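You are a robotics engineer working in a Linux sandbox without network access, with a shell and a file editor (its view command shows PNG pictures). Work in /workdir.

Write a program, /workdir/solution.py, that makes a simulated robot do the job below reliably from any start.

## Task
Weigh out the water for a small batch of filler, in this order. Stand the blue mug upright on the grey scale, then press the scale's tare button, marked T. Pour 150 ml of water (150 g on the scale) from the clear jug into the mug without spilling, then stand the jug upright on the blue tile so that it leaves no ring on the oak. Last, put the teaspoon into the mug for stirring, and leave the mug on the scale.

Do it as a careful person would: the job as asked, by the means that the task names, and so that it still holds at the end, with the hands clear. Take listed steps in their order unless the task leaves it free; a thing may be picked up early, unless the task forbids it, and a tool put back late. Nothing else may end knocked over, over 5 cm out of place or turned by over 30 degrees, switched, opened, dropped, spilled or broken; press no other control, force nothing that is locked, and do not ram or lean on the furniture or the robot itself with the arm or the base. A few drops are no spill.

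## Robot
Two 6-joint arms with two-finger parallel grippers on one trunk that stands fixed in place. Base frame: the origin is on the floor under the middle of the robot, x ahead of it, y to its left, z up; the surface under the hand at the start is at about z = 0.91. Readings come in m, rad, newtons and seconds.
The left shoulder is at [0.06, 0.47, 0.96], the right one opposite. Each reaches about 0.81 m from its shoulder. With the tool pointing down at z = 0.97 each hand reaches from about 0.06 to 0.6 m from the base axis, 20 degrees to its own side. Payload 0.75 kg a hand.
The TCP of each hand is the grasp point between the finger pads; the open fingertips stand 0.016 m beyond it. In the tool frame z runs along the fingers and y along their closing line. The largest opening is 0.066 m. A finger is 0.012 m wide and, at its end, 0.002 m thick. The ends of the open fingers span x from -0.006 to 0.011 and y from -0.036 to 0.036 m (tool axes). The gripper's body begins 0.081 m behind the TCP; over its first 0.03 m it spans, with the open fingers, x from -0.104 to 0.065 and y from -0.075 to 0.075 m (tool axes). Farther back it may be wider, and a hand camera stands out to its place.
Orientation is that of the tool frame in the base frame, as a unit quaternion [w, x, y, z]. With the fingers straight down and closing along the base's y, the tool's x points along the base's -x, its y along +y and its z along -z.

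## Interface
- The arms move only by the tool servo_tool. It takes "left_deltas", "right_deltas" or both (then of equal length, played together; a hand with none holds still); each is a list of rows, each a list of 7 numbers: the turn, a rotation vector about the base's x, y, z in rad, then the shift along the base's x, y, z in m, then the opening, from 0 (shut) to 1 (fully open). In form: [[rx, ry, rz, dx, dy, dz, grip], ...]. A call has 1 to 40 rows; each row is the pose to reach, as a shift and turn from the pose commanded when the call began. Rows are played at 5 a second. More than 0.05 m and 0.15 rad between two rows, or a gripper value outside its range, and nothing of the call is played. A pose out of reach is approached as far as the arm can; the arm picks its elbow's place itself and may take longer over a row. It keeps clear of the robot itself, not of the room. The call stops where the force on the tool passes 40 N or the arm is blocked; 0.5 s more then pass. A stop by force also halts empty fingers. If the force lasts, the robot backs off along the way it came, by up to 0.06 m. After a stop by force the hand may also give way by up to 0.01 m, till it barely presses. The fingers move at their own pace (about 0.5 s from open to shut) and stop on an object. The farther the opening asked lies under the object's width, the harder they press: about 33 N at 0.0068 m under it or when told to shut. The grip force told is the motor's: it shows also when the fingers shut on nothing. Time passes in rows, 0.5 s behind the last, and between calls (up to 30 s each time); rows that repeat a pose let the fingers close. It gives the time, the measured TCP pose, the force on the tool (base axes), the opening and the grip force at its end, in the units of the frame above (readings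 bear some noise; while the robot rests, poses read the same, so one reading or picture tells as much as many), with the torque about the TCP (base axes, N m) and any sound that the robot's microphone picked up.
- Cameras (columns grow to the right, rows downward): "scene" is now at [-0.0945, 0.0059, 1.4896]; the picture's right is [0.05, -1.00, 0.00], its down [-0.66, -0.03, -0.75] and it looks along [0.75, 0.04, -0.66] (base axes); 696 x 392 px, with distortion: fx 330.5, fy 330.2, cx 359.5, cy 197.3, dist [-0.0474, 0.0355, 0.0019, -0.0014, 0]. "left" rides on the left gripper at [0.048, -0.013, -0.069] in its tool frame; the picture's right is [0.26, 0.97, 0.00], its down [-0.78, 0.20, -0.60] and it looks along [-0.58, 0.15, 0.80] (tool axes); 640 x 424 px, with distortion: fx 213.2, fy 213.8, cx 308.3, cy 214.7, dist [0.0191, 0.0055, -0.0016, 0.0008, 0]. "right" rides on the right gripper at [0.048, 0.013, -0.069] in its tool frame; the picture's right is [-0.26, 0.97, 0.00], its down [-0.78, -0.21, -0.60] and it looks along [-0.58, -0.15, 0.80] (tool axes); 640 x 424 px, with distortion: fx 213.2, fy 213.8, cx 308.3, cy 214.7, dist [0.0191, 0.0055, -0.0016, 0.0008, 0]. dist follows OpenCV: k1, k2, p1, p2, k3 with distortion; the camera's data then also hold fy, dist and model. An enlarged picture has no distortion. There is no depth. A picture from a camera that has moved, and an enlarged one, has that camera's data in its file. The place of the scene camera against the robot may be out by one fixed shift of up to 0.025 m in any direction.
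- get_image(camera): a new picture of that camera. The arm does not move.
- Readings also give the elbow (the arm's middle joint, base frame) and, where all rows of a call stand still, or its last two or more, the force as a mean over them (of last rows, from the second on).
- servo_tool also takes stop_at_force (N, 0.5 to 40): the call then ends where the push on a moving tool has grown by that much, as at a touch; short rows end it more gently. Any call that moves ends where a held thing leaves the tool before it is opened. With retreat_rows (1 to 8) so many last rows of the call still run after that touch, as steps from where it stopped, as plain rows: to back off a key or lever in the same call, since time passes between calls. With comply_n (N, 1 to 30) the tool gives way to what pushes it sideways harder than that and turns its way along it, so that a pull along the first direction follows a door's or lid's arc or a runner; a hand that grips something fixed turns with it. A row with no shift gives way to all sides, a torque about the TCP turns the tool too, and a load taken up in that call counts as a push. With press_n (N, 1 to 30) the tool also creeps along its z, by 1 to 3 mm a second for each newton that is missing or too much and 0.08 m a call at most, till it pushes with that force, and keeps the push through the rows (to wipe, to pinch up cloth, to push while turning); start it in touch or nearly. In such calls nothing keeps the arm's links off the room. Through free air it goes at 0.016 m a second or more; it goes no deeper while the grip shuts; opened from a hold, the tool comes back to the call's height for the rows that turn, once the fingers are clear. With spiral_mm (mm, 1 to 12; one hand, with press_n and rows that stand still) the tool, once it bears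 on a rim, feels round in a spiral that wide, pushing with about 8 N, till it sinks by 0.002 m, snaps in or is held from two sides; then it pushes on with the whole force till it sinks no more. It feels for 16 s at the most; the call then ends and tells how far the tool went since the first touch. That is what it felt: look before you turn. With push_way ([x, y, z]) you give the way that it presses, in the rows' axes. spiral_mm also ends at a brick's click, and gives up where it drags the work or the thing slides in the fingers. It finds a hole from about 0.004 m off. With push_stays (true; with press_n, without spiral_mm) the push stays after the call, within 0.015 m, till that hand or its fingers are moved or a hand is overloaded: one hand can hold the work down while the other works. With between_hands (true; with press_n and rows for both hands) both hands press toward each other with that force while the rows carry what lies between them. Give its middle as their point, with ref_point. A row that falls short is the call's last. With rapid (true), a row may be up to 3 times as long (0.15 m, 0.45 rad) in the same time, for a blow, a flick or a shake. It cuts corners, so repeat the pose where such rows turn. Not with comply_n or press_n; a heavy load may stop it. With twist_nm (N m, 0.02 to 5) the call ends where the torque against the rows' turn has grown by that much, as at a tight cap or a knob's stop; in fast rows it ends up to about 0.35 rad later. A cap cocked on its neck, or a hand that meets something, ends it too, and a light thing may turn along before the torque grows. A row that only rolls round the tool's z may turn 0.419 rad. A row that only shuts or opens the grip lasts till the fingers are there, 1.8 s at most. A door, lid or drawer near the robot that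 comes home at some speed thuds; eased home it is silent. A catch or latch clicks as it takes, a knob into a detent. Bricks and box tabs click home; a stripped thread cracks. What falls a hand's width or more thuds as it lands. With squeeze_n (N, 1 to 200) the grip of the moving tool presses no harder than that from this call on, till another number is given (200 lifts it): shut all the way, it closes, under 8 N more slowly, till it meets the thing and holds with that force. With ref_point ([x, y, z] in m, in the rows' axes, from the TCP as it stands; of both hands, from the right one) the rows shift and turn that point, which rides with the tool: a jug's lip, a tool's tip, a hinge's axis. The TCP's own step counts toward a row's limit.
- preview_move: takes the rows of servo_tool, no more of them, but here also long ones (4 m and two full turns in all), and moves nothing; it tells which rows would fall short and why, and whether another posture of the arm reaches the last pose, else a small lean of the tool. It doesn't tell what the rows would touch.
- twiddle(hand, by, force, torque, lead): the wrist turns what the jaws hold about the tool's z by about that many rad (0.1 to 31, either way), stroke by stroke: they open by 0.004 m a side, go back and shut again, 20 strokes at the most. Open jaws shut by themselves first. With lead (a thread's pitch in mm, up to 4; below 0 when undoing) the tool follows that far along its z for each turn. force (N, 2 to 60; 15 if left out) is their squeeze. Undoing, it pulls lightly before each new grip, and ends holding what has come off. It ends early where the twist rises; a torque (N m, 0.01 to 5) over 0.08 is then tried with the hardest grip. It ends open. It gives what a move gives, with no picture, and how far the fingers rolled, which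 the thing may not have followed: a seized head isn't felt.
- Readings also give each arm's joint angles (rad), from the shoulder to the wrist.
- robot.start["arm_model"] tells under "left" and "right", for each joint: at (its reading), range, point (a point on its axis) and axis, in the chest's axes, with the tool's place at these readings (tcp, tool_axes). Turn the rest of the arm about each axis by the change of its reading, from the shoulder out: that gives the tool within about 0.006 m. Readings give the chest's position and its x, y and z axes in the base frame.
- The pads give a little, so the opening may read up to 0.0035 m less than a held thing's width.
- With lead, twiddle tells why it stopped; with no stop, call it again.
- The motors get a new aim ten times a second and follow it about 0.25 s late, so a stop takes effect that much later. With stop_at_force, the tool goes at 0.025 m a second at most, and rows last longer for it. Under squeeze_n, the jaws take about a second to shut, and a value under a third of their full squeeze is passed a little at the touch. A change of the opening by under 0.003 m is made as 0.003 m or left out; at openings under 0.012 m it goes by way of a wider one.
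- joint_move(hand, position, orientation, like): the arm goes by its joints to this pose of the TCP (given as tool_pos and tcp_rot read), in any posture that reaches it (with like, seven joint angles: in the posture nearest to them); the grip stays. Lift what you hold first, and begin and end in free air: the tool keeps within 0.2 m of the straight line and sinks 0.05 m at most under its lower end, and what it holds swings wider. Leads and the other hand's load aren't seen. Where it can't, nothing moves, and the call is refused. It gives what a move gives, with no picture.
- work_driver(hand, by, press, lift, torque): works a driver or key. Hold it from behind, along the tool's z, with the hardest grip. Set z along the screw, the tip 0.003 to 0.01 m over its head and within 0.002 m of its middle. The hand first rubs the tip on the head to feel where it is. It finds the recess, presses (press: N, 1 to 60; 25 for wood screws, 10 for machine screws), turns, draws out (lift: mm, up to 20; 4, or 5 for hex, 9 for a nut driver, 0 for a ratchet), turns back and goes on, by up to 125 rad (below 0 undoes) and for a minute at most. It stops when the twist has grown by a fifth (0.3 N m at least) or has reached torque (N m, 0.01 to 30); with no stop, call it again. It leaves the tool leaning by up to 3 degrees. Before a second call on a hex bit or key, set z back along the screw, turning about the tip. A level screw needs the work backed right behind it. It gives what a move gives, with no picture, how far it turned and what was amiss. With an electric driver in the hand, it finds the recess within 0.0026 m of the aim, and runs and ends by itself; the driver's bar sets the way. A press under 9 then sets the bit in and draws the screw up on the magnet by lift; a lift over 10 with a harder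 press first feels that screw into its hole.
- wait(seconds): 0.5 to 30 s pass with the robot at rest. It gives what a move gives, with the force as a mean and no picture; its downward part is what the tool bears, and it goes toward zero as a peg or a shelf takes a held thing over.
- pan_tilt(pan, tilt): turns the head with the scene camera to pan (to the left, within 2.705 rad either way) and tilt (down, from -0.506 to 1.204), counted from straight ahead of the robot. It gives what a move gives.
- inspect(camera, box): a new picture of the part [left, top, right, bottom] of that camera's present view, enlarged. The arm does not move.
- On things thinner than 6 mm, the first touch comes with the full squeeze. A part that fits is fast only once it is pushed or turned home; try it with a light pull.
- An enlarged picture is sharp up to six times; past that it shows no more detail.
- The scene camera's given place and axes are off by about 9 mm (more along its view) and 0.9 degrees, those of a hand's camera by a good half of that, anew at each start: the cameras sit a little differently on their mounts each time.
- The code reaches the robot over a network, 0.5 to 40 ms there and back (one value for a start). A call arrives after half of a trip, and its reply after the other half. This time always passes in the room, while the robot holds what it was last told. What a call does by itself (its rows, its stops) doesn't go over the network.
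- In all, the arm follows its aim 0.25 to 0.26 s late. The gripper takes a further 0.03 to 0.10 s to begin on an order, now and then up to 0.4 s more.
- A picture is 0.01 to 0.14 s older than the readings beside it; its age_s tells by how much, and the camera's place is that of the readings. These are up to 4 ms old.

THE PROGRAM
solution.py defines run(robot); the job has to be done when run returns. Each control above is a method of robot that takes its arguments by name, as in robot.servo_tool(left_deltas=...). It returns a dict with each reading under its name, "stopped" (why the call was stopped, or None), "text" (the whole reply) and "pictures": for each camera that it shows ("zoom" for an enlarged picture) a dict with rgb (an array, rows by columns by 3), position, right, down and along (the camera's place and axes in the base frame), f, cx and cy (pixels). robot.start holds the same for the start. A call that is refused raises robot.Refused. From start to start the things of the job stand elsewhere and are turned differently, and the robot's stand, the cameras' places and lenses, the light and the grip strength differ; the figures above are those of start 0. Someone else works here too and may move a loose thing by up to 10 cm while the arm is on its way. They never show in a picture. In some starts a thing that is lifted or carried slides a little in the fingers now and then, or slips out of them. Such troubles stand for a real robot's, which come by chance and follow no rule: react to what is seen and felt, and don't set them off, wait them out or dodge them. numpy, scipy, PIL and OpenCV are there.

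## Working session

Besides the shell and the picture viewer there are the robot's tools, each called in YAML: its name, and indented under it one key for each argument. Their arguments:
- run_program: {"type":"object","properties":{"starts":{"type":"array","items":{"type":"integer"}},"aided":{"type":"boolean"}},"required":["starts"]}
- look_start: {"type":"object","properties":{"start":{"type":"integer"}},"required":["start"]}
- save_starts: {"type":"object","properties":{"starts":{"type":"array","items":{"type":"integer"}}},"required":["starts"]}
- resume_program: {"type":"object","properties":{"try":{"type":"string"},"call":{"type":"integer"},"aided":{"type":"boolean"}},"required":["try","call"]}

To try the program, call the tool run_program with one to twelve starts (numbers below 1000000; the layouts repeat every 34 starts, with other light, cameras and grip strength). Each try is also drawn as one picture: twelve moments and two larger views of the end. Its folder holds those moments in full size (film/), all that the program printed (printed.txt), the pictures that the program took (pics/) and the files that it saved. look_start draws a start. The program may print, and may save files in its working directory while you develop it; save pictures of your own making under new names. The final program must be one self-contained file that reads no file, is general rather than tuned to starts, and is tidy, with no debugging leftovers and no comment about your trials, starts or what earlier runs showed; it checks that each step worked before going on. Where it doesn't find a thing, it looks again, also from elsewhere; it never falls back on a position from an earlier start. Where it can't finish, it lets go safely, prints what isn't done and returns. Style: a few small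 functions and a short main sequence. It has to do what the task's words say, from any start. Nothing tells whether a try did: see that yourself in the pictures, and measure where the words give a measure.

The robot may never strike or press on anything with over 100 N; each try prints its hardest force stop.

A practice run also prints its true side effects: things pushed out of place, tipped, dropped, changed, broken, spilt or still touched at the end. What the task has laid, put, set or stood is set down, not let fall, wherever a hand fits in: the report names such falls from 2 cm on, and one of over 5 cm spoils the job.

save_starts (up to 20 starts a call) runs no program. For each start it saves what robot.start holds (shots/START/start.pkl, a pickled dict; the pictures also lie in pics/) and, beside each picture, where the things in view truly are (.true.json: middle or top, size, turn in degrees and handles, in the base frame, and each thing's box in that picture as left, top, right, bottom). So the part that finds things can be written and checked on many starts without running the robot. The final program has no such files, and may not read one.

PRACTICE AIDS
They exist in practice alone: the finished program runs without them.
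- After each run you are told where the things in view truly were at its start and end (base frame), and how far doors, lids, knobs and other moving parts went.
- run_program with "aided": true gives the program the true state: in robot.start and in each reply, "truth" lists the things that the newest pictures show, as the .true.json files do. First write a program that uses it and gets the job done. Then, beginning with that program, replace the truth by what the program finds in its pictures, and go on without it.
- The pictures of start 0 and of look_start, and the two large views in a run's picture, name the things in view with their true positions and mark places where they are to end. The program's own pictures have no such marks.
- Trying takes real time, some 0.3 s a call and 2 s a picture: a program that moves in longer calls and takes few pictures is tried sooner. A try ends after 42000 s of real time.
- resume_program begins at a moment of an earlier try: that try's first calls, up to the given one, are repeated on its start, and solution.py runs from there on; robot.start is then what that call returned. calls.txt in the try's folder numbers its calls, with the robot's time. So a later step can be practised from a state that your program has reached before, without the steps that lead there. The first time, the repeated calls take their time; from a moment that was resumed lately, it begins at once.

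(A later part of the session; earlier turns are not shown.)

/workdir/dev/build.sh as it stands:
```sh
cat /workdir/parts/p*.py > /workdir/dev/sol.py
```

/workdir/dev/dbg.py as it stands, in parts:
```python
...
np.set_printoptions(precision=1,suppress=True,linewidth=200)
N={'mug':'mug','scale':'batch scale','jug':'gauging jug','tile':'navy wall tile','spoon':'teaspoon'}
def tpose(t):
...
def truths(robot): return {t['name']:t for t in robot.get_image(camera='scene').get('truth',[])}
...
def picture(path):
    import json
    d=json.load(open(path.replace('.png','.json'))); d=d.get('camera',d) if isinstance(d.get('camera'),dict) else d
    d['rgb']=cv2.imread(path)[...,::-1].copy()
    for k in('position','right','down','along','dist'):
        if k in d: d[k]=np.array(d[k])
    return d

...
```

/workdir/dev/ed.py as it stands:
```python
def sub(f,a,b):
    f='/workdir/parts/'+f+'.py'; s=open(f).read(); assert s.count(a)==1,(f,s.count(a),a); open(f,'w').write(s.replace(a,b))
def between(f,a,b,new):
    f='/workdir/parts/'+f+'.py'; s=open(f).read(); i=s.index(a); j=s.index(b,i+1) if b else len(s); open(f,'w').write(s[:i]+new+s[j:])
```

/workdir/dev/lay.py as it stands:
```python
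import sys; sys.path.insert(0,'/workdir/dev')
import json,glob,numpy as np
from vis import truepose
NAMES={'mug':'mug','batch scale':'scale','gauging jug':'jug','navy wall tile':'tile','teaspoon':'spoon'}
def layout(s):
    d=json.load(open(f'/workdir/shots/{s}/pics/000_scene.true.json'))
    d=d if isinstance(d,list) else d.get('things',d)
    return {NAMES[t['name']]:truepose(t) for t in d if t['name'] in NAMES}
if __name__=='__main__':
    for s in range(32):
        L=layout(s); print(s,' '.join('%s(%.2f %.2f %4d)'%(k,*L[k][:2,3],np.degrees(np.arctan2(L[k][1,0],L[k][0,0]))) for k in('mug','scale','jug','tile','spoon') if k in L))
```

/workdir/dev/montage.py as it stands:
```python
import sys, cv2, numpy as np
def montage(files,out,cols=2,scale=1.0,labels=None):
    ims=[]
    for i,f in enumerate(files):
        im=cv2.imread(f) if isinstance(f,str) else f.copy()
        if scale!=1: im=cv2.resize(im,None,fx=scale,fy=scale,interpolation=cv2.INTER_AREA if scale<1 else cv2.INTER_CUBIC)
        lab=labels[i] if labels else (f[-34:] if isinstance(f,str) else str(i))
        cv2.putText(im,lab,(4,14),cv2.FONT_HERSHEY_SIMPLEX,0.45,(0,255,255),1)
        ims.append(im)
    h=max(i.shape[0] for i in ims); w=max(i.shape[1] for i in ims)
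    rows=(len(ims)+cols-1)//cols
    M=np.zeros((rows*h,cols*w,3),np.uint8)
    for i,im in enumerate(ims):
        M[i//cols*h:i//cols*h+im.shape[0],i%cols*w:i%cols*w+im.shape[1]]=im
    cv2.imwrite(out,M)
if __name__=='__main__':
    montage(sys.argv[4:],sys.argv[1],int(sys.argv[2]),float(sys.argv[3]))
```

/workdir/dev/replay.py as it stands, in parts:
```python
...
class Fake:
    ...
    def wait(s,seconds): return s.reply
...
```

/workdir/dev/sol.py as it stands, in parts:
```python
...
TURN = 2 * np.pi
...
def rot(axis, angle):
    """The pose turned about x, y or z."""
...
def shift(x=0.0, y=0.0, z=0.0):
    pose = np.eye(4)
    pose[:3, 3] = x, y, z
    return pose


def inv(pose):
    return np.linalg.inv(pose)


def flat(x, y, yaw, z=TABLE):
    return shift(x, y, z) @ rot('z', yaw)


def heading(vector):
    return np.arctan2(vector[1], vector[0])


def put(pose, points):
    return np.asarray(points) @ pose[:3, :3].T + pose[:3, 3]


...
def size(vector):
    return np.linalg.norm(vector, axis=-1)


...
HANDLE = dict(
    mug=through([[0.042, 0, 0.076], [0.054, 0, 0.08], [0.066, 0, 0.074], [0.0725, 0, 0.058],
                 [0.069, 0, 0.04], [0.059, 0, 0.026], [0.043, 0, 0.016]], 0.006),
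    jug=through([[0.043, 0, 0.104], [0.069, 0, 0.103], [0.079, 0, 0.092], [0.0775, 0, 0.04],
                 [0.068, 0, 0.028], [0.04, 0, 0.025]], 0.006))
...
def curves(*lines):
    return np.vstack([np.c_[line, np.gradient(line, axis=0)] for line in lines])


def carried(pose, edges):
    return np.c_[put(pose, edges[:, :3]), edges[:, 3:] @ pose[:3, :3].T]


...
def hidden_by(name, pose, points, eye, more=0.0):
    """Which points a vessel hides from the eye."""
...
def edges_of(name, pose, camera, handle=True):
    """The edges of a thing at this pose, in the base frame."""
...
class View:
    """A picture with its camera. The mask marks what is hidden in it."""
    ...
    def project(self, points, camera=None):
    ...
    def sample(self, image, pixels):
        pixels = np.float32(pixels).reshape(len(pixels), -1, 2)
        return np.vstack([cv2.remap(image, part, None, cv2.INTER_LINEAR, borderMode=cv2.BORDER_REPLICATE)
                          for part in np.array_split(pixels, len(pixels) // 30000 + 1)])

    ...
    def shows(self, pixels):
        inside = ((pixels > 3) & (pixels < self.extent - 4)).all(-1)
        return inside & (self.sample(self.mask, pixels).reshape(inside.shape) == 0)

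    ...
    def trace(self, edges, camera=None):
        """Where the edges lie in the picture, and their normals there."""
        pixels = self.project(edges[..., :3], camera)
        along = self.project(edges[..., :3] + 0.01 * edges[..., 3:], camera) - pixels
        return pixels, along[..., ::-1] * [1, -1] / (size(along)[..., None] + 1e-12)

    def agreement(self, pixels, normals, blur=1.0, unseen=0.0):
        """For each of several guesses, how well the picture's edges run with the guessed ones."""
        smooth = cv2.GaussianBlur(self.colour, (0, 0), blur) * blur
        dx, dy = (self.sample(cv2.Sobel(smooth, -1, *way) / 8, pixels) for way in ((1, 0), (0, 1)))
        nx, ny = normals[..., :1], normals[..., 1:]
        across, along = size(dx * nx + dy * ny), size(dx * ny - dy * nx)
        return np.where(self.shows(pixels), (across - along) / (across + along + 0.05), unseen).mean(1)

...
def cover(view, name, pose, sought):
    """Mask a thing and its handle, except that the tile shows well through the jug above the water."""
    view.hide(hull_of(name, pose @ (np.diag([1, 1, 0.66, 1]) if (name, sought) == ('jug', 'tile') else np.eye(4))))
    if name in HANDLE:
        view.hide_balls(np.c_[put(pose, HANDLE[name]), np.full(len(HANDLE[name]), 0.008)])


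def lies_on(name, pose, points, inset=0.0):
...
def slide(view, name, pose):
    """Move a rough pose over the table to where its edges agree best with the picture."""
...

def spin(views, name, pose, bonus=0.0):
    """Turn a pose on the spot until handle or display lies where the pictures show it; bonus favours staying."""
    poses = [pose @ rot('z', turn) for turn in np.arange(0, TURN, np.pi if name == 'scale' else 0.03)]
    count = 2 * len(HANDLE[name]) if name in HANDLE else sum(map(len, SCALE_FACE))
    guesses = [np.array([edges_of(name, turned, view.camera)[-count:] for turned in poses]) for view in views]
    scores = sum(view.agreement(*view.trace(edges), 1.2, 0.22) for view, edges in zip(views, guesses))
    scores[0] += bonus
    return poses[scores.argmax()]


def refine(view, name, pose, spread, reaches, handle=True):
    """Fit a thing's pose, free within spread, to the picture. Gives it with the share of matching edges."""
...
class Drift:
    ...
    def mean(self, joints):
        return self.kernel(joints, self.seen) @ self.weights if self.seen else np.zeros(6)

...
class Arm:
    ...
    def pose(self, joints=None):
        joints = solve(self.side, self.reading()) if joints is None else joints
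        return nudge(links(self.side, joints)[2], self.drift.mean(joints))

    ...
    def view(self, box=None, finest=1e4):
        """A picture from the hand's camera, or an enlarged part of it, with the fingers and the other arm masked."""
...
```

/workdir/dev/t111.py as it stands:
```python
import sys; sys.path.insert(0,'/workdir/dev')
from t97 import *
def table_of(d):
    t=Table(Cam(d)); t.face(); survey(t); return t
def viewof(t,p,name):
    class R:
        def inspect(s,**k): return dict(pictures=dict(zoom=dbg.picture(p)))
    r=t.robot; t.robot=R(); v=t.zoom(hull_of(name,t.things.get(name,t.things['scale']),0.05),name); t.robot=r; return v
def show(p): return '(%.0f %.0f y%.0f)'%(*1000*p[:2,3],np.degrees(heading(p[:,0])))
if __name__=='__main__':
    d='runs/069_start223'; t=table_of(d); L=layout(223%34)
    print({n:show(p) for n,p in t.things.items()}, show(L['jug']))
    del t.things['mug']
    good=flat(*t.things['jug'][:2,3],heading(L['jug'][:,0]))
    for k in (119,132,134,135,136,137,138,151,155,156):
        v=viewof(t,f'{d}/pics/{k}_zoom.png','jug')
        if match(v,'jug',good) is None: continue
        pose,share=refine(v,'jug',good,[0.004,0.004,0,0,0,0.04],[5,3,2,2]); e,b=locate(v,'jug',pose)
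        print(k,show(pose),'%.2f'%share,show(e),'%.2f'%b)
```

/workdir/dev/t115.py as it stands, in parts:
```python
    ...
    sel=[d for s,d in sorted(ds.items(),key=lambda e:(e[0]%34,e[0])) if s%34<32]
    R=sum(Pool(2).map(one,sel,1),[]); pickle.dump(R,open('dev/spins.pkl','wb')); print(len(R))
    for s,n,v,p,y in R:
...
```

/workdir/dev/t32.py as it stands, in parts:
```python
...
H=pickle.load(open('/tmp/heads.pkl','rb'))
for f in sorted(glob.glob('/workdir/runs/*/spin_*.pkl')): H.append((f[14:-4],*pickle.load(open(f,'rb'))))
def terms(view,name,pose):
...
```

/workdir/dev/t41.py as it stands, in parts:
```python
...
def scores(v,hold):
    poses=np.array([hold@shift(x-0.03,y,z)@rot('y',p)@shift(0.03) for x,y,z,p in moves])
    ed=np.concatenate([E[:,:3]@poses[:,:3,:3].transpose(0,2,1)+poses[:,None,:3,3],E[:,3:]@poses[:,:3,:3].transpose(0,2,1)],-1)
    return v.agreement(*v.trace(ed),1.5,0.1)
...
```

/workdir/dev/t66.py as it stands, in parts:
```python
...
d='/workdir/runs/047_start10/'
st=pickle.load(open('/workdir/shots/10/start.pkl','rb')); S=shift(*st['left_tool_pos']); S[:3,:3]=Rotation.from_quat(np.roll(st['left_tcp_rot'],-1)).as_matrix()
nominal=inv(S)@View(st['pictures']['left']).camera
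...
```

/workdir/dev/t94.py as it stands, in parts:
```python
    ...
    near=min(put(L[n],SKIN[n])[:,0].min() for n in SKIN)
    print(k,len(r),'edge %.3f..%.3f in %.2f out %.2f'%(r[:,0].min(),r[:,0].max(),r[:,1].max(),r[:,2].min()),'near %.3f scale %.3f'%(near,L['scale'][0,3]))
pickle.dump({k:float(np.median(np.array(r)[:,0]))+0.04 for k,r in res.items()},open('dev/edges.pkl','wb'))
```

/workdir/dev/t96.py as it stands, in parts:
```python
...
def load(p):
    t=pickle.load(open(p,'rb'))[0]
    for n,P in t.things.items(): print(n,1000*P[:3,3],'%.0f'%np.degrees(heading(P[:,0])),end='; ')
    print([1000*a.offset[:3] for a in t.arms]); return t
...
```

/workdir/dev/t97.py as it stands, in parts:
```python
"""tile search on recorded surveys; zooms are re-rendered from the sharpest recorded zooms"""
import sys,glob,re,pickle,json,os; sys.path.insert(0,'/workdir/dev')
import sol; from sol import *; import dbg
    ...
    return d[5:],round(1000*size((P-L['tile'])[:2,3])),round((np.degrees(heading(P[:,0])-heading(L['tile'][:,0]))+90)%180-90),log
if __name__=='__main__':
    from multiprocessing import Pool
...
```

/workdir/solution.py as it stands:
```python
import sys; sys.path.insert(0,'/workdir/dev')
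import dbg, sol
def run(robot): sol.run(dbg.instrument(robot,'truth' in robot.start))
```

```bash
cd /workdir; cat > dev/t116.py <<'EOF'
import sys; sys.path.insert(0,'/workdir/dev')
from t97 import *
def colour(v):
    log = cv2.GaussianBlur(np.log(v.rgb.astype(np.float32) + 8), (0, 0), 0.8)
    v.colour = log @ np.float32([[0.33, -1.6, -1.2], [0.34, 0, 2.4], [0.33, 1.6, -1.2]])
turns=np.arange(0,TURN,0.03)
def feats(v,name,pose):
    poses=[pose@rot('z',t) for t in turns]; eye=v.camera[:3,3]
    E=[]
    for p in poses:
        e=put(inv(p),eye); middle=HANDLE[name]
        across=np.cross(np.gradient(middle,axis=0),e-middle); across*=np.array([0.005,0.007,0.005])/size(across)[:,None]
        E.append(carried(p,curves(middle+across,middle-across)))
    E=np.array(E); px,nm=v.trace(E); blur=1.2
    smooth=cv2.GaussianBlur(v.colour,(0,0),blur)*blur
    dx,dy=(v.sample(cv2.Sobel(smooth,-1,*way)/8,px) for way in((1,0),(0,1))); nx,ny=nm[...,:1],nm[...,1:]
    a,b=size(dx*nx+dy*ny),size(dx*ny-dy*nx); A=(a-b)/(a+b+0.05)
    P=E[...,:3].reshape(-1,3); H={m:hidden_by(name,pose,P,eye,m).reshape(A.shape) for m in(-0.008,-0.004,0,0.002,0.004)}
    C=np.array([put(p,HANDLE[name]) for p in poses]); cp=v.project(C)
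    return dict(A=A,shows=v.shows(px),H=H,blue=v.sample(v.colour,cp)[...,1]-v.oak,cshows=v.shows(cp),CH={m:hidden_by(name,pose,C.reshape(-1,3),eye,m).reshape(C.shape[:2]) for m in(-0.004,0,0.002)})
def one(r):
    s,n,v,p,y=r; colour(v); true=flat(*p[:2,3],y,p[2,3])
    return s,n,(np.degrees(y-heading(p[:3,3]-v.camera[:3,3]))+180)%360-180,feats(v,n,true)
if __name__=='__main__':
    from multiprocessing import Pool
    F=Pool(2).map(one,pickle.load(open('dev/spins.pkl','rb')),4); pickle.dump(F,open('dev/spinf.pkl','wb'))
    for n in('mug','jug'):
        b=np.concatenate([f['blue'][0][~f['CH'][0][0]&f['cshows'][0]] for s,m,a,f in F if m==n]); print(n,np.percentile(b,[1,3,10,30,50,90]).round(2).tolist())
        b=np.concatenate([f['blue'][20:-20][~f['CH'][0][20:-20]&f['cshows'][20:-20]] for s,m,a,f in F if m==n]); print('  off',np.percentile(b,[10,30,50,60,70,80,90]).round(2).tolist())
    for s,m,a,f in F:
        if m=='jug' and abs(a)<35: print(s,s%34,round(a),f['blue'][0][~f['CH'][0][0]].round(2).tolist()[:8], 'in %.2f out %.2f'%(f['A'][0][f['H'][0][0]].mean(),f['A'][0][~f['H'][0][0]].mean()))
EOF
time OMP_NUM_THREADS=1 python dev/t116.py
```

```text
mug [1.17, 1.34, 1.51, 1.64, 1.7, 1.83]
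  off [-0.33, -0.17, -0.09, -0.03, 0.13, 2.18, 2.84]
jug [0.27, 0.37, 0.5, 0.64, 0.68, 0.74]
  off [-0.24, -0.07, 0.01, 0.04, 0.13, 0.55, 0.79]
8 8 34 [0.7099999785423279, 0.6899999976158142, 0.6899999976158142, 0.6800000071525574, 0.6600000262260437, 0.6800000071525574] in 0.13 out 0.45
42 8 34 [0.699999988079071, 0.6600000262260437, 0.6700000166893005, 0.6700000166893005, 0.6600000262260437, 0.6800000071525574] in 0.08 out 0.41
110 8 35 [0.6800000071525574, 0.6499999761581421, 0.6800000071525574, 0.6899999976158142, 0.6499999761581421, 0.6600000262260437, 0.699999988079071] in 0.05 out 0.39
144 8 33 [0.699999988079071, 0.6800000071525574, 0.7099999785423279, 0.7099999785423279, 0.7099999785423279, 0.6899999976158142] in 0.10 out 0.46
178 8 34 [0.6800000071525574, 0.6600000262260437, 0.6700000166893005, 0.6600000262260437, 0.6600000262260437, 0.6700000166893005] in 0.16 out 0.30
11 11 27 [0.699999988079071, 0.7200000286102295, 0.7300000190734863, 0.699999988079071] in 0.10 out 0.46
45 11 25 [0.7099999785423279, 0.7099999785423279, 0.699999988079071, 0.7099999785423279, 0.699999988079071, 0.7099999785423279] in 0.08 out 0.32
79 11 26 [0.6899999976158142, 0.7200000286102295, 0.7300000190734863, 0.7200000286102295, 0.7200000286102295] in 0.12 out 0.19
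113 11 25 [0.6800000071525574, 0.7099999785423279, 0.7300000190734863, 0.7300000190734863] in 0.11 out 0.27
147 11 26 [0.7099999785423279, 0.7099999785423279, 0.7099999785423279, 0.7099999785423279, 0.7099999785423279] in 0.09 out 0.28
215 11 26 [0.6800000071525574, 0.6899999976158142, 0.6899999976158142, 0.6800000071525574] in 0.08 out 0.45
19 19 -16 [0.5199999809265137, 0.44999998807907104, 0.4099999964237213, 0.3499999940395355, 0.3100000023841858, 0.41999998688697815] in 0.01 out 0.24
53 19 -18 [0.33000001311302185, 0.4000000059604645, 0.33000001311302185, 0.27000001072883606, 0.25999999046325684, 0.5299999713897705] in -0.03 out 0.17
87 19 -16 [0.4399999976158142, 0.49000000953674316, 0.4099999964237213, 0.33000001311302185, 0.25999999046325684, 0.3100000023841858] in 0.03 out 0.25
121 19 -17 [0.41999998688697815, 0.3799999952316284, 0.25999999046325684, 0.20999999344348907] in -0.01 out 0.32
155 19 -20 [0.6200000047683716, 0.46000000834465027, 0.3799999952316284, 0.3100000023841858, 0.23000000417232513, 0.6000000238418579] in 0.01 out 0.30
223 19 -17 [0.4699999988079071, 0.4000000059604645, 0.36000001430511475, 0.3100000023841858, 0.2800000011920929] in -0.02 out 0.28
29 29 15 [0.7900000214576721, 0.800000011920929] in 0.09 out 0.33
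63 29 17 [0.7699999809265137, 0.75] in 0.07 out 0.13
real	0m4.843s
user	0m8.605s
sys	0m0.467s
```

```bash
cd /workdir; cat > dev/t117.py <<'EOF'
import pickle,numpy as np,itertools
F=pickle.load(open('dev/spinf.pkl','rb')); turns=np.arange(0,2*np.pi,0.03); E=(np.degrees(turns)+180)%360-180
def ev(m,c,w,pos,thr,cm=0,show=False,inw=0):
    errs=[];marg=[]
    for s,n,a,f in F:
        hid=f['H'][m]; e=np.where(f['shows'],np.where(hid,c+inw*f['A']*(n=='jug'),f['A']),c).mean(1)
        t=thr if n=='jug' else thr*2
        r=(np.clip((f['blue']-t)/t,-1,pos)*(~f['CH'][cm]&f['cshows'])).mean(1)
        sc=e+w*r; k=sc.argmax(); errs.append(E[k]); marg.append(sc[np.abs(E)<8].max()-sc[np.abs(E)>20].max())
        if show and (abs(E[k])>7 or marg[-1]<0.03): print('  ',s,s%34,n,'away %.0f err %.0f marg %.2f'%(a,E[k],marg[-1]))
    errs=np.abs(errs); J=np.array([f[1]=='jug' for f in F]); marg=np.array(marg)
    return 'mug >9:%d >30:%d  jug >6:%d >30:%d med %.1f jugmarg %.3f %.3f'%((errs[~J]>9).sum(),(errs[~J]>30).sum(),(errs[J]>6).sum(),(errs[J]>30).sum(),np.median(errs),*np.percentile(marg[J],[0,5]))
if __name__=='__main__':
  for m,c,(w,pos),inw in itertools.product((0,0.002),(0.1,0.22),((0,0),(0.5,0),(1,0),(0.5,0.5),(0.5,1),(1,0.5)),(0,0.5)):
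    print(m,c,w,pos,inw,ev(m,c,w,pos,0.25,inw=inw))
EOF
python dev/t117.py
```

```text
0 0.1 0 0 0 mug >9:30 >30:30  jug >6:2 >30:1 med 0.0 jugmarg -0.013 0.046
0 0.1 0 0 0.5 mug >9:30 >30:30  jug >6:0 >30:0 med 0.0 jugmarg 0.024 0.063
0 0.1 0.5 0 0 mug >9:30 >30:30  jug >6:0 >30:0 med 0.0 jugmarg 0.015 0.127
0 0.1 0.5 0 0.5 mug >9:30 >30:30  jug >6:0 >30:0 med 0.0 jugmarg 0.103 0.176
0 0.1 1 0 0 mug >9:30 >30:30  jug >6:0 >30:0 med 0.0 jugmarg 0.015 0.174
0 0.1 1 0 0.5 mug >9:30 >30:30  jug >6:0 >30:0 med 0.0 jugmarg 0.079 0.202
0 0.1 0.5 0.5 0 mug >9:46 >30:46  jug >6:4 >30:4 med 0.8 jugmarg -0.125 0.063
0 0.1 0.5 0.5 0.5 mug >9:46 >30:46  jug >6:4 >30:4 med 0.8 jugmarg -0.092 0.093
0 0.1 0.5 1 0 mug >9:46 >30:46  jug >6:18 >30:18 med 0.8 jugmarg -0.325 -0.078
0 0.1 0.5 1 0.5 mug >9:46 >30:46  jug >6:15 >30:15 med 0.8 jugmarg -0.292 -0.056
0 0.1 1 0.5 0 mug >9:46 >30:46  jug >6:8 >30:8 med 0.8 jugmarg -0.335 0.002
0 0.1 1 0.5 0.5 mug >9:46 >30:46  jug >6:6 >30:6 med 0.8 jugmarg -0.302 0.038
0 0.22 0 0 0 mug >9:11 >30:6  jug >6:1 >30:1 med 0.0 jugmarg -0.005 0.042
0 0.22 0 0 0.5 mug >9:11 >30:6  jug >6:0 >30:0 med 0.0 jugmarg 0.035 0.057
0 0.22 0.5 0 0 mug >9:7 >30:4  jug >6:0 >30:0 med 0.0 jugmarg 0.010 0.096
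0 0.22 0.5 0 0.5 mug >9:7 >30:4  jug >6:0 >30:0 med 0.0 jugmarg 0.075 0.126
0 0.22 1 0 0 mug >9:7 >30:4  jug >6:1 >30:1 med 0.0 jugmarg -0.010 0.117
0 0.22 1 0 0.5 mug >9:7 >30:4  jug >6:0 >30:0 med 0.0 jugmarg 0.075 0.132
0 0.22 0.5 0.5 0 mug >9:44 >30:44  jug >6:1 >30:1 med 0.8 jugmarg -0.015 0.147
0 0.22 0.5 0.5 0.5 mug >9:44 >30:44  jug >6:0 >30:0 med 0.0 jugmarg 0.018 0.184
0 0.22 0.5 1 0 mug >9:46 >30:46  jug >6:7 >30:7 med 0.8 jugmarg -0.215 0.017
0 0.22 0.5 1 0.5 mug >9:46 >30:46  jug >6:5 >30:5 med 0.8 jugmarg -0.182 0.037
0 0.22 1 0.5 0 mug >9:46 >30:46  jug >6:5 >30:5 med 0.8 jugmarg -0.225 0.096
0 0.22 1 0.5 0.5 mug >9:46 >30:46  jug >6:4 >30:4 med 0.8 jugmarg -0.192 0.128
0.002 0.1 0 0 0 mug >9:32 >30:32  jug >6:1 >30:1 med 0.0 jugmarg -0.011 0.033
0.002 0.1 0 0 0.5 mug >9:32 >30:32  jug >6:0 >30:0 med 0.0 jugmarg 0.009 0.054
0.002 0.1 0.5 0 0 mug >9:32 >30:32  jug >6:0 >30:0 med 0.0 jugmarg 0.004 0.110
0.002 0.1 0.5 0 0.5 mug >9:32 >30:32  jug >6:0 >30:0 med 0.0 jugmarg 0.095 0.163
0.002 0.1 1 0 0 mug >9:32 >30:32  jug >6:0 >30:0 med 0.0 jugmarg 0.004 0.157
0.002 0.1 1 0 0.5 mug >9:32 >30:32  jug >6:0 >30:0 med 0.0 jugmarg 0.081 0.185
0.002 0.1 0.5 0.5 0 mug >9:46 >30:46  jug >6:4 >30:4 med 0.8 jugmarg -0.138 0.046
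0.002 0.1 0.5 0.5 0.5 mug >9:46 >30:46  jug >6:4 >30:4 med 0.8 jugmarg -0.095 0.090
0.002 0.1 0.5 1 0 mug >9:46 >30:46  jug >6:18 >30:18 med 0.8 jugmarg -0.336 -0.091
0.002 0.1 0.5 1 0.5 mug >9:46 >30:46  jug >6:15 >30:15 med 0.8 jugmarg -0.295 -0.054
0.002 0.1 1 0.5 0 mug >9:46 >30:46  jug >6:9 >30:9 med 0.8 jugmarg -0.346 -0.011
0.002 0.1 1 0.5 0.5 mug >9:46 >30:46  jug >6:6 >30:6 med 0.8 jugmarg -0.305 0.029
0.002 0.22 0 0 0 mug >9:16 >30:15  jug >6:0 >30:0 med 0.0 jugmarg 0.003 0.033
0.002 0.22 0 0 0.5 mug >9:16 >30:15  jug >6:0 >30:0 med 0.0 jugmarg 0.019 0.045
0.002 0.22 0.5 0 0 mug >9:15 >30:14  jug >6:0 >30:0 med 0.0 jugmarg 0.004 0.084
0.002 0.22 0.5 0 0.5 mug >9:15 >30:14  jug >6:0 >30:0 med 0.0 jugmarg 0.054 0.112
0.002 0.22 1 0 0 mug >9:15 >30:14  jug >6:0 >30:0 med 0.0 jugmarg 0.003 0.092
0.002 0.22 1 0 0.5 mug >9:15 >30:14  jug >6:0 >30:0 med 0.0 jugmarg 0.054 0.112
0.002 0.22 0.5 0.5 0 mug >9:45 >30:45  jug >6:1 >30:1 med 0.8 jugmarg -0.023 0.137
0.002 0.22 0.5 0.5 0.5 mug >9:45 >30:45  jug >6:0 >30:0 med 0.0 jugmarg 0.020 0.187
0.002 0.22 0.5 1 0 mug >9:46 >30:46  jug >6:8 >30:8 med 0.8 jugmarg -0.223 0.012
0.002 0.22 0.5 1 0.5 mug >9:46 >30:46  jug >6:4 >30:4 med 0.8 jugmarg -0.180 0.048
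0.002 0.22 1 0.5 0 mug >9:46 >30:46  jug >6:5 >30:5 med 0.8 jugmarg -0.233 0.089
0.002 0.22 1 0.5 0.5 mug >9:46 >30:46  jug >6:4 >30:4 med 0.8 jugmarg -0.190 0.134
```

```bash
cd /workdir; ls runs/*/spin_*.pkl | wc -l; cat > dev/t118.py <<'EOF'
import sys; sys.path.insert(0,'/workdir/dev')
from t116 import *
def feats2(v,name,pose):
    poses=[pose@rot('z',t) for t in turns]; count=2*len(HANDLE[name])
    A=v.agreement(*v.trace(np.array([edges_of(name,p,v.camera)[-count:] for p in poses])),1.2,0.22)
    C=np.array([put(p,HANDLE[name]) for p in poses]); cp=v.project(C)
    return dict(A=A,blue=v.sample(v.colour,cp)[...,1]-v.oak,shows=v.shows(cp),H=hidden_by(name,pose,C.reshape(-1,3),v.camera[:3,3]).reshape(C.shape[:2]))
def one(r):
    s,n,v,p,y=r; colour(v); return s,n,(np.degrees(y-heading(p[:3,3]-v.camera[:3,3]))+180)%360-180,[feats2(v,n,flat(*p[:2,3],y,p[2,3]))],0
def two(f):
    views,n,p=pickle.load(open(f,'rb')); d=os.path.dirname(f); s=int(d.split('start')[1]); L=layout(s%34)
    # only first takes: thing still at its start place
    first=[g for g in sorted(glob.glob(d+'/spin_*.pkl'),key=lambda g:int(g.split('_')[-1][:-4])) if pickle.load(open(g,'rb'))[1]==n][0]
    if first!=f or size((p-L[n])[:2,3])>0.04: 
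        y=heading(p[:,0]); tag='later'
    else:
        y=heading(L[n][:,0]); tag='first'
    return f[5:]+' '+tag,n,(np.degrees(y-heading(p[:3,3]-views[0].camera[:3,3]))+180)%360-180,[feats2(v,n,flat(*p[:2,3],y,p[2,3])) for v in views],np.degrees(heading(p[:,0])-y)
if __name__=='__main__':
    from multiprocessing import Pool
    P=Pool(2); F=P.map(one,pickle.load(open('dev/spins.pkl','rb')),4)
    G=P.map(two,[f for f in sorted(glob.glob('runs/*/spin_*.pkl')) if int(f.split('start')[1].split('/')[0])%34<32],4)
    pickle.dump((F,G),open('dev/spinf2.pkl','wb'))
EOF
time OMP_NUM_THREADS=1 python dev/t118.py; cat > dev/t119.py <<'EOF'
import pickle,numpy as np,itertools
F,G=pickle.load(open('dev/spinf2.pkl','rb')); turns=np.arange(0,2*np.pi,0.03); E=(np.degrees(turns)+180)%360-180
def ev(D,c,w,tj,tm,show=False,cm=0):
    errs=[];marg=[]
    for s,n,a,fs,e0 in D:
        t=tj if n=='jug' else tm
        sc=sum(f['A']+np.where(f['H'],c if n=='jug' else cm,-w*np.clip(1-f['blue']/t,0,1)*f['shows']).mean(1) for f in fs)
        k=sc.argmax(); errs.append(E[k]); marg.append(sc[np.abs(E)<8].max()-sc[np.abs(E)>20].max())
        if show and (abs(E[k])>8 or marg[-1]<0.02): print('  ',s,n,'away %.0f before %.0f err %.0f marg %.2f'%(a,(e0+180)%360-180,E[k],marg[-1]))
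    errs=np.abs(errs); J=np.array([f[1]=='jug' for f in D]); marg=np.array(marg)
    return 'mug >9:%d >30:%d jug >7:%d >30:%d jugmarg %.3f %.3f'%((errs[~J]>9).sum(),(errs[~J]>30).sum(),(errs[J]>7).sum(),(errs[J]>30).sum(),*np.percentile(marg[J],[0,5]))
if __name__=='__main__':
  print(len(F),len(G))
  for c,w,(tj,tm) in itertools.product((0,0.1,0.2),(0,0.3,0.5,1),((0.25,0.5),(0.35,1.0))):
    print(c,w,tj,ev(F,c,w,tj,tm),'|',ev(G,c,w,tj,tm))
EOF
python dev/t119.py
```

```text
569
310 569
0 0 0.25 mug >9:11 >30:6 jug >7:6 >30:4 jugmarg -0.041 0.063 | mug >9:9 >30:5 jug >7:7 >30:2 jugmarg -0.413 0.123
0 0 0.35 mug >9:11 >30:6 jug >7:6 >30:4 jugmarg -0.041 0.063 | mug >9:9 >30:5 jug >7:7 >30:2 jugmarg -0.413 0.123
0 0.3 0.25 mug >9:7 >30:4 jug >7:0 >30:0 jugmarg 0.038 0.104 | mug >9:9 >30:5 jug >7:8 >30:4 jugmarg -0.754 0.052
0 0.3 0.35 mug >9:7 >30:4 jug >7:0 >30:0 jugmarg 0.032 0.101 | mug >9:9 >30:5 jug >7:10 >30:7 jugmarg -0.703 0.045
0 0.5 0.25 mug >9:7 >30:4 jug >7:0 >30:0 jugmarg 0.055 0.152 | mug >9:9 >30:5 jug >7:18 >30:18 jugmarg -0.981 -0.038
0 0.5 0.35 mug >9:7 >30:4 jug >7:0 >30:0 jugmarg 0.063 0.147 | mug >9:10 >30:6 jug >7:22 >30:22 jugmarg -0.897 -0.065
0 1 0.25 mug >9:7 >30:4 jug >7:0 >30:0 jugmarg 0.060 0.247 | mug >9:13 >30:9 jug >7:44 >30:44 jugmarg -1.549 -0.434
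0 1 0.35 mug >9:6 >30:4 jug >7:0 >30:0 jugmarg 0.046 0.255 | mug >9:14 >30:10 jug >7:56 >30:56 jugmarg -1.380 -0.435
0.1 0 0.25 mug >9:11 >30:6 jug >7:5 >30:4 jugmarg -0.033 0.072 | mug >9:9 >30:5 jug >7:21 >30:17 jugmarg -0.442 -0.018
0.1 0 0.35 mug >9:11 >30:6 jug >7:5 >30:4 jugmarg -0.033 0.072 | mug >9:9 >30:5 jug >7:21 >30:17 jugmarg -0.442 -0.018
0.1 0.3 0.25 mug >9:7 >30:4 jug >7:0 >30:0 jugmarg 0.047 0.134 | mug >9:9 >30:5 jug >7:31 >30:31 jugmarg -0.783 -0.113
0.1 0.3 0.35 mug >9:7 >30:4 jug >7:0 >30:0 jugmarg 0.041 0.131 | mug >9:9 >30:5 jug >7:33 >30:33 jugmarg -0.732 -0.134
0.1 0.5 0.25 mug >9:7 >30:4 jug >7:0 >30:0 jugmarg 0.095 0.160 | mug >9:9 >30:5 jug >7:40 >30:40 jugmarg -1.010 -0.162
0.1 0.5 0.35 mug >9:7 >30:4 jug >7:0 >30:0 jugmarg 0.085 0.159 | mug >9:10 >30:6 jug >7:43 >30:43 jugmarg -0.926 -0.241
0.1 1 0.25 mug >9:7 >30:4 jug >7:0 >30:0 jugmarg 0.106 0.193 | mug >9:13 >30:9 jug >7:67 >30:67 jugmarg -1.578 -0.576
0.1 1 0.35 mug >9:6 >30:4 jug >7:0 >30:0 jugmarg 0.091 0.190 | mug >9:14 >30:10 jug >7:77 >30:77 jugmarg -1.409 -0.627
0.2 0 0.25 mug >9:11 >30:6 jug >7:5 >30:4 jugmarg -0.024 0.043 | mug >9:9 >30:5 jug >7:39 >30:38 jugmarg -0.471 -0.206
0.2 0 0.35 mug >9:11 >30:6 jug >7:5 >30:4 jugmarg -0.024 0.043 | mug >9:9 >30:5 jug >7:39 >30:38 jugmarg -0.471 -0.206
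0.2 0.3 0.25 mug >9:7 >30:4 jug >7:0 >30:0 jugmarg 0.055 0.101 | mug >9:9 >30:5 jug >7:47 >30:47 jugmarg -0.812 -0.303
0.2 0.3 0.35 mug >9:7 >30:4 jug >7:0 >30:0 jugmarg 0.049 0.101 | mug >9:9 >30:5 jug >7:48 >30:48 jugmarg -0.762 -0.321
0.2 0.5 0.25 mug >9:7 >30:4 jug >7:0 >30:0 jugmarg 0.076 0.122 | mug >9:9 >30:5 jug >7:60 >30:60 jugmarg -1.039 -0.346
0.2 0.5 0.35 mug >9:7 >30:4 jug >7:0 >30:0 jugmarg 0.076 0.123 | mug >9:10 >30:6 jug >7:63 >30:63 jugmarg -0.955 -0.425
0.2 1 0.25 mug >9:7 >30:4 jug >7:0 >30:0 jugmarg 0.076 0.125 | mug >9:13 >30:9 jug >7:80 >30:80 jugmarg -1.605 -0.768
0.2 1 0.35 mug >9:6 >30:4 jug >7:0 >30:0 jugmarg 0.076 0.127 | mug >9:14 >30:10 jug >7:87 >30:86 jugmarg -1.431 -0.827
real	0m57.472s
user	1m36.517s
sys	0m5.092s
```

```bash
cd /workdir; sed -i 's/-w\*np.clip(1-f\[.blue.\]\/t,0,1)\*f\[.shows.\]).mean(1) for f in fs)/-w*np.clip(1-f["blue"]\/t,0,1)*f["shows"]).mean(1)*(f is fs[0]) for f in fs)/' dev/t119.py; python - <<'EOF'
import sys; sys.path.insert(0,'dev')
from t119 import *
for c,w,(tj,tm) in itertools.product((0,0.05),(0,0.3,0.5,1),((0.25,0.25),(0.25,0.5))):
    print(c,w,tj,tm,ev(F,c,w,tj,tm),'|',ev(G,c,w,tj,tm))
ev(F,0,0.5,0.25,0.25,True); ev(G,0,0.5,0.25,0.25,True)
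EOF
```

```text
0 0 0.25 0.25 mug >9:11 >30:6 jug >7:6 >30:4 jugmarg -0.041 0.063 | mug >9:9 >30:5 jug >7:7 >30:2 jugmarg -0.413 0.123
0 0 0.25 0.5 mug >9:11 >30:6 jug >7:6 >30:4 jugmarg -0.041 0.063 | mug >9:9 >30:5 jug >7:7 >30:2 jugmarg -0.413 0.123
0 0.3 0.25 0.25 mug >9:7 >30:4 jug >7:0 >30:0 jugmarg 0.038 0.104 | mug >9:9 >30:5 jug >7:6 >30:2 jugmarg -0.501 0.144
0 0.3 0.25 0.5 mug >9:7 >30:4 jug >7:0 >30:0 jugmarg 0.038 0.104 | mug >9:9 >30:5 jug >7:6 >30:2 jugmarg -0.501 0.144
0 0.5 0.25 0.25 mug >9:7 >30:4 jug >7:0 >30:0 jugmarg 0.055 0.152 | mug >9:9 >30:5 jug >7:6 >30:2 jugmarg -0.559 0.145
0 0.5 0.25 0.5 mug >9:7 >30:4 jug >7:0 >30:0 jugmarg 0.055 0.152 | mug >9:9 >30:5 jug >7:6 >30:2 jugmarg -0.559 0.145
0 1 0.25 0.25 mug >9:7 >30:4 jug >7:0 >30:0 jugmarg 0.060 0.247 | mug >9:9 >30:5 jug >7:5 >30:1 jugmarg -0.705 0.145
0 1 0.25 0.5 mug >9:7 >30:4 jug >7:0 >30:0 jugmarg 0.060 0.247 | mug >9:9 >30:5 jug >7:5 >30:1 jugmarg -0.705 0.145
0.05 0 0.25 0.25 mug >9:11 >30:6 jug >7:6 >30:4 jugmarg -0.037 0.068 | mug >9:9 >30:5 jug >7:7 >30:2 jugmarg -0.415 0.101
0.05 0 0.25 0.5 mug >9:11 >30:6 jug >7:6 >30:4 jugmarg -0.037 0.068 | mug >9:9 >30:5 jug >7:7 >30:2 jugmarg -0.415 0.101
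0.05 0.3 0.25 0.25 mug >9:7 >30:4 jug >7:0 >30:0 jugmarg 0.043 0.117 | mug >9:9 >30:5 jug >7:6 >30:2 jugmarg -0.503 0.113
0.05 0.3 0.25 0.5 mug >9:7 >30:4 jug >7:0 >30:0 jugmarg 0.043 0.117 | mug >9:9 >30:5 jug >7:6 >30:2 jugmarg -0.503 0.113
0.05 0.5 0.25 0.25 mug >9:7 >30:4 jug >7:0 >30:0 jugmarg 0.091 0.162 | mug >9:9 >30:5 jug >7:6 >30:2 jugmarg -0.561 0.113
0.05 0.5 0.25 0.5 mug >9:7 >30:4 jug >7:0 >30:0 jugmarg 0.091 0.162 | mug >9:9 >30:5 jug >7:6 >30:2 jugmarg -0.561 0.113
0.05 1 0.25 0.25 mug >9:7 >30:4 jug >7:0 >30:0 jugmarg 0.083 0.214 | mug >9:9 >30:5 jug >7:5 >30:1 jugmarg -0.707 0.114
0.05 1 0.25 0.5 mug >9:7 >30:4 jug >7:0 >30:0 jugmarg 0.083 0.214 | mug >9:9 >30:5 jug >7:5 >30:1 jugmarg -0.707 0.114
   9 mug away 8 before 0 err -20 marg 0.00
   43 mug away 9 before 0 err 3 marg 0.01
   77 mug away 9 before 0 err 3 marg 0.01
   111 mug away 9 before 0 err 3 marg 0.01
   145 mug away 8 before 0 err 3 marg 0.01
   213 mug away 9 before 0 err 3 marg 0.01
   84 mug away -19 before 0 err 0 marg 0.01
   220 mug away -19 before 0 err 0 marg 0.01
   21 mug away -4 before 0 err 36 marg -0.09
   55 mug away -4 before 0 err -28 marg -0.06
   225 mug away -4 before 0 err 36 marg -0.09
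   22 mug away -27 before 0 err 58 marg -0.00
   56 mug away -27 before 0 err -4 marg 0.00
   226 mug away -28 before 0 err -4 marg 0.02
   24 mug away -14 before 0 err 3 marg 0.02
   29 mug away -13 before 0 err 3 marg 0.00
   63 mug away -12 before 0 err -20 marg -0.02
   31 mug away -9 before 0 err 40 marg -0.07
   024_start6/spin_55.pkl later mug away -14 before 0 err -150 marg -0.43
   024_start6/spin_92.pkl later mug away -67 before 0 err -157 marg -1.08
   025_start0/spin_373.pkl later mug away -177 before 0 err -13 marg -0.09
   025_start0/spin_419.pkl later mug away -177 before 0 err -23 marg -0.43
   036_start38/spin_82.pkl later mug away 163 before 0 err 134 marg -0.03
   039_start106/spin_87.pkl later mug away 163 before 0 err 136 marg -0.04
   041_start1/spin_80.pkl later mug away -89 before 0 err 17 marg -0.73
   041_start35/spin_60.pkl later mug away -38 before 0 err -4 marg 0.01
   054_start19/spin_113.pkl later jug away 32 before 0 err -49 marg -0.56
   055_start140/spin_482.pkl later jug away 113 before 0 err -30 marg -0.16
   057_start150/spin_315.pkl later jug away 110 before 0 err -15 marg 0.05
   064_start24/spin_36.pkl first mug away -15 before 1 err 0 marg 0.02
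   065_start21/spin_36.pkl first mug away -5 before 36 err 36 marg -0.08
   065_start21/spin_86.pkl later mug away -97 before 0 err -30 marg -1.15
   070_start223/spin_101.pkl first jug away -18 before 49 err 48 marg -0.04
```

```bash
cd /workdir; python - <<'EOF'
import sys; sys.path.insert(0,'dev')
from ed import *
sub('p3','''def spin(views, name, pose, bonus=0.0):
''','''def over_oak(view, name, poses):
    """For each of these turns of a vessel, the share of its handle that would lie where bare oak shows."""
    points = np.vstack([put(pose, HANDLE[name]) for pose in poses])
    pixels = view.project(points)
    oak = np.clip(1 - (view.sample(view.colour, pixels)[:, 0, 1] - view.oak) / 0.25, 0, 1)
    seen = view.shows(pixels) & ~hidden_by(name, poses[0], points, view.camera[:3, 3])
    return (oak * seen).reshape(len(poses), -1).mean(1)


def spin(views, name, pose, bonus=0.0):
''')
sub('p3','''    scores[0] += bonus
''','''    if name in HANDLE:
        scores -= 0.5 * over_oak(views[0], name, poses)
    scores[0] += bonus
''')
EOF
sh dev/build.sh; grep -l "jug has slipped" runs/*/printed.txt; echo; grep -c "bring_round jug" runs/06[458]*/log.txt runs/05[4-9]*/log.txt runs/06[0-3]*/log.txt | tr '\n' ' '; cat > dev/t120.py <<'EOF'
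import sys; sys.path.insert(0,'/workdir/dev')
from t111 import *
from montage import montage
d='runs/069_start218'; t=table_of(d); print({n:show(p) for n,p in t.things.items()})
ims=[]
for k,(x,y) in ((139,(0,0)),(144,(0,0)),(153,(0.07,0.03)),(163,(0.07,0.03)),(169,(0.07,0.03))):
    v=View(dbg.picture(f'{d}/pics/{k}_zoom.png'),950); v.camera=t.correction@v.camera; v.oak=t.wide.oak
    best=[]
    for z in (0,0.01,0.02,0.03,0.04):
      for yaw in (0,-0.8):
        p=shift(x,y,z)@t.things['jug']@rot('z',yaw); p=slide(v,'jug',p)
        p,s=refine(v,'jug',p,[0.01,0.01,0.01,0.1,0.1,0.3],[10,8,6,4,3,2,2]); best.append((s,p))
    best.sort(key=lambda e:-e[0])
    print(k,[('%.2f'%s,show(p),round(1000*p[2,3]),round(np.degrees(np.arccos(p[2,2])))) for s,p in best[:3]])
EOF
OMP_NUM_THREADS=1 python dev/t120.py
```

```text
runs/069_start218/printed.txt

runs/064_start24/log.txt:0 runs/064_start26/log.txt:0 runs/065_start1/log.txt:1 runs/065_start15/log.txt:0 runs/065_start19/log.txt:2 runs/065_start2/log.txt:0 runs/065_start20/log.txt:0 runs/065_start21/log.txt:1 runs/065_start22/log.txt:0 runs/065_start23/log.txt:1 runs/065_start29/log.txt:0 runs/065_start6/log.txt:1 runs/068_start208/log.txt:0 runs/068_start210/log.txt:0 runs/054_start108/log.txt:0 runs/054_start109/log.txt:0 runs/054_start110/log.txt:1 runs/054_start111/log.txt:0 runs/054_start112/log.txt:0 runs/054_start113/log.txt:0 runs/054_start114/log.txt:1 runs/054_start115/log.txt:1 runs/054_start116/log.txt:1 runs/054_start117/log.txt:0 runs/054_start17/log.txt:1 runs/054_start19/log.txt:3 runs/055_start118/log.txt:0 runs/055_start119/log.txt:1 runs/055_start120/log.txt:0 runs/055_start121/log.txt:2 runs/055_start136/log.txt:0 runs/055_start138/log.txt:0 runs/055_start139/log.txt:1 runs/055_start140/log.txt:0 runs/055_start141/log.txt:1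 runs/055_start142/log.txt:0 runs/055_start143/log.txt:0 runs/055_start144/log.txt:1 runs/056_start145/log.txt:0 runs/056_start146/log.txt:0 runs/056_start147/log.txt:0 runs/056_start148/log.txt:0 runs/056_start149/log.txt:1 runs/056_start150/log.txt:0 runs/056_start151/log.txt:1 runs/056_start152/log.txt:0 runs/056_start153/log.txt:1 runs/056_start154/log.txt:0 runs/056_start155/log.txt:2 runs/056_start170/log.txt:0 runs/057_start149/log.txt:1 runs/057_start150/log.txt:1 runs/057_start154/log.txt:0 runs/057_start170/log.txt:0 runs/057_start171/log.txt:4 runs/057_start172/log.txt:0 runs/057_start173/log.txt:1 runs/057_start174/log.txt:0 runs/057_start175/log.txt:1 runs/057_start176/log.txt:0 runs/057_start177/log.txt:0 runs/057_start178/log.txt:0 runs/058_start150/log.txt:0 runs/059_start171/log.txt:4 runs/062_start23/log.txt:0 runs/062_start26/log.txt:0 runs/063_start1/log.txt:0 runs/063_start15/log.txt:0 runs/063_start19/log.txt:0 runs/063_start2/log.txt:0 runs/063_start20/log.txt:0 runs/063_start21/log.txt:0 runs/063_start22/log.txt:0 runs/063_start23/log.txt:0 runs/063_start24/log.txt:0 runs/063_start26/log.txt:0 runs/063_start29/log.txt:0 runs/063_start6/log.txt:0 {'scale': '(517 -38 y7)', 'mug': '(370 -224 y-116)', 'jug': '(324 152 y149)', 'tile': '(607 274 y87)', 'cup': '(720 -117 y173)', 'spoon': '(373 -74 y-96)'}
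139 [('0.66', '(328 159 y150)', 896, 3), ('0.59', '(319 153 y148)', 909, 2), ('0.53', '(315 152 y148)', 915, 2)]
144 [('0.66', '(315 146 y146)', 931, 5), ('0.66', '(315 146 y146)', 931, 5), ('0.54', '(326 148 y148)', 923, 3)]
153 [('0.78', '(388 177 y102)', 918, 0), ('0.75', '(387 177 y102)', 918, 0), ('0.74', '(388 177 y102)', 918, 0)]
163 [('0.73', '(357 175 y98)', 927, 13), ('0.71', '(356 174 y98)', 929, 14), ('0.70', '(356 174 y98)', 929, 13)]
169 [('0.68', '(387 192 y100)', 914, 5), ('0.67', '(361 176 y99)', 941, 10), ('0.66', '(362 176 y99)', 941, 10)]
```

```bash
cd /workdir; cat > dev/test_peek.py <<'EOF'
import sys; sys.path.insert(0,'/workdir/dev')
import dbg
from sol import *
def run(robot):
    r=robot.wait(seconds=0.5)
    t=dbg.truths(robot).get('gauging jug')
    P=shift(*r['left_tool_pos']); P[:3,:3]=Rotation.from_quat(np.roll(r['left_tcp_rot'],-1)).as_matrix()
    print('t',r['time'],'p',1000*P[:3,3],'z',100*P[:3,2],'y',100*P[:3,1],'F',r['left_force'],'w',r['left_grip_width'],r['left_grip_force'])
    print(t); print('H',1000*put(inv(P),t['centre']))
    print(robot.start['text'][:900])
EOF
cp dev/test_peek.py solution.py
```

```text
(no output)
```

resume_program:
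  try: "069_start218"
  call: 131
  aided: true

```text
start 218: the program ran to its end; ended at 169 s after 2 calls; force stops 0; side effects: gauging jug is still touched; picture: runs/071_start218/film.png
truly, at the start (base frame, m): mug middle [0.375, -0.242, 0.957], turned -115.0 degrees; batch scale middle [0.526, -0.039, 0.919], turned 8.0 degrees; batch scale tare button middle [0.592, -0.117, 0.929], slid to -0.0 (shut 0.0, open 0.002); gauging jug middle [0.313, 0.162, 0.97], turned 150.0 degrees; navy wall tile middle [0.611, 0.272, 0.914], turned 88.0 degrees; teaspoon middle [0.383, -0.076, 0.917], turned -96.0 degrees
truly, at the end (base frame, m): mug middle [0.51, -0.033, 0.975], turned -156.0 degrees; batch scale middle [0.526, -0.039, 0.919], turned 8.0 degrees; batch scale tare button middle [0.592, -0.117, 0.929], slid to -0.0 (shut 0.0, open 0.002); gauging jug middle [0.4, 0.201, 0.971], turned 106.0 degrees; navy wall tile middle [0.611, 0.272, 0.914], turned 88.0 degrees; teaspoon middle [0.383, -0.076, 0.917], turned -96.0 degrees
truly, parts that move: batch scale tare button slides from 0 (shut) to 2 (open) mm: -0 at the start, -0 to 2 on the way, -0 at the end
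t 168.9 p [ 368.8  183.1 1044.6] z [  2.6 -13.3 -99.1] y [100.    0.6   2.5] F [-1.3, 0.7, 4.3] w 0.0038 23.0
{'name': 'gauging jug', 'centre': [0.4, 0.201, 0.971], 'size': [0.124, 0.078, 0.12], 'yaw': 106.0, 'tilt': 1, 'foot_top_z': [0.91, 1.032], 'handles': [[0.385, 0.253, 0.979]]}
H [27.4 29.4 71.4]
time: 167.9
left_tool_pos: [0.3687, 0.1831, 1.0452]
left_tcp_rot: [0.056, 0.703, 0.708, -0.04]
left_force: [2.0, -2.0, 6.0]
left_moment: [0.14, 0.36, 0.0]
left_grip_width: 0.0038
left_grip_force: 22.8
left_joint angles: [0.709, 0.138, 0.0, 1.452, 0.087, 1.445, -0.862]
left_elbow: [0.136, 0.4052, 1.2491]
right_tool_pos: [0.3122, -0.534, 1.1982]
right_tcp_rot: [0.155, 0.071, 0.984, -0.046]
right_force: [2.3, -0.3, -0.3]
right_moment: [-0.03, -0.04, -0.01]
right_grip_width: 0.0
right_grip_force: 18.3
right_joint angles: [-0.211, -0.436, 0.0, 1.557, -0.049, 1.702, -0.082]
right_elbow: [-0.0109, -0.455, 1.2569]
left joints allow a turn about the tool's z of: [2.094, -3.84]
chest position: [-0.0001, 0.0001, 0.9598]
chest axes: [[1.0, 0.0, 0.0], [0.0, 1.0, 0.0], [0.0, 0.0, 1.0]]
head pan, tilt: [0.0, 0.75]
```

resume_program:
  try: "069_start218"
  call: 140
  aided: true

```text
start 218: the program ran to its end; ended at 176 s after 2 calls; force stops 0; side effects: gauging jug is still touched; picture: runs/072_start218/film.png
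truly, at the start (base frame, m): mug middle [0.375, -0.242, 0.957], turned -115.0 degrees; batch scale middle [0.526, -0.039, 0.919], turned 8.0 degrees; batch scale tare button middle [0.592, -0.117, 0.929], slid to -0.0 (shut 0.0, open 0.002); gauging jug middle [0.313, 0.162, 0.97], turned 150.0 degrees; navy wall tile middle [0.611, 0.272, 0.914], turned 88.0 degrees; teaspoon middle [0.383, -0.076, 0.917], turned -96.0 degrees
truly, at the end (base frame, m): mug middle [0.51, -0.033, 0.975], turned -156.0 degrees; batch scale middle [0.526, -0.039, 0.919], turned 8.0 degrees; batch scale tare button middle [0.592, -0.117, 0.929], slid to -0.0 (shut 0.0, open 0.002); gauging jug middle [0.385, 0.2, 0.978], turned 104.0 degrees; navy wall tile middle [0.611, 0.272, 0.914], turned 88.0 degrees; teaspoon middle [0.383, -0.076, 0.917], turned -96.0 degrees
truly, parts that move: batch scale tare button slides from 0 (shut) to 2 (open) mm: -0 at the start, -0 to -0 on the way, -0 at the end
t 176.0 p [ 366.8  185.3 1057. ] z [  5.  -16.6 -98.5] y [99.8 -2.5  5.5] F [3.6, -7.8, 20.3] w 0.0041 23.5
{'name': 'gauging jug', 'centre': [0.385, 0.2, 0.978], 'size': [0.124, 0.078, 0.12], 'yaw': 104.0, 'tilt': 14, 'foot_top_z': [0.908, 1.047], 'handles': [[0.374, 0.252, 0.987]]}
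H [28.1 13.5 76.3]
time: 175.0
left_tool_pos: [0.367, 0.1853, 1.0571]
left_tcp_rot: [0.077, 0.715, 0.694, -0.04]
left_force: [5.2, -8.2, 20.4]
left_moment: [0.35, 0.27, -0.09]
left_grip_width: 0.0041
left_grip_force: 22.8
left_joint angles: [0.703, 0.101, 0.0, 1.464, 0.094, 1.431, -0.906]
left_elbow: [0.128, 0.4122, 1.2521]
right_tool_pos: [0.312, -0.534, 1.1984]
right_tcp_rot: [0.155, 0.071, 0.984, -0.046]
right_force: [2.0, -0.3, -0.2]
right_moment: [-0.02, -0.03, -0.01]
right_grip_width: 0.0
right_grip_force: 18.3
right_joint angles: [-0.211, -0.438, 0.0, 1.557, -0.049, 1.702, -0.082]
right_elbow: [-0.0109, -0.455, 1.2569]
left joints allow a turn about the tool's z of: [2.094, -3.84]
chest position: [-0.0004, 0.0, 0.9598]
chest axes: [[1.0, 0.0, 0.0003], [0.0, 1.0, 0.0001], [-0.0003, -0.0001, 1.0]]
head pan, tilt: [0.0, 0.75]
```

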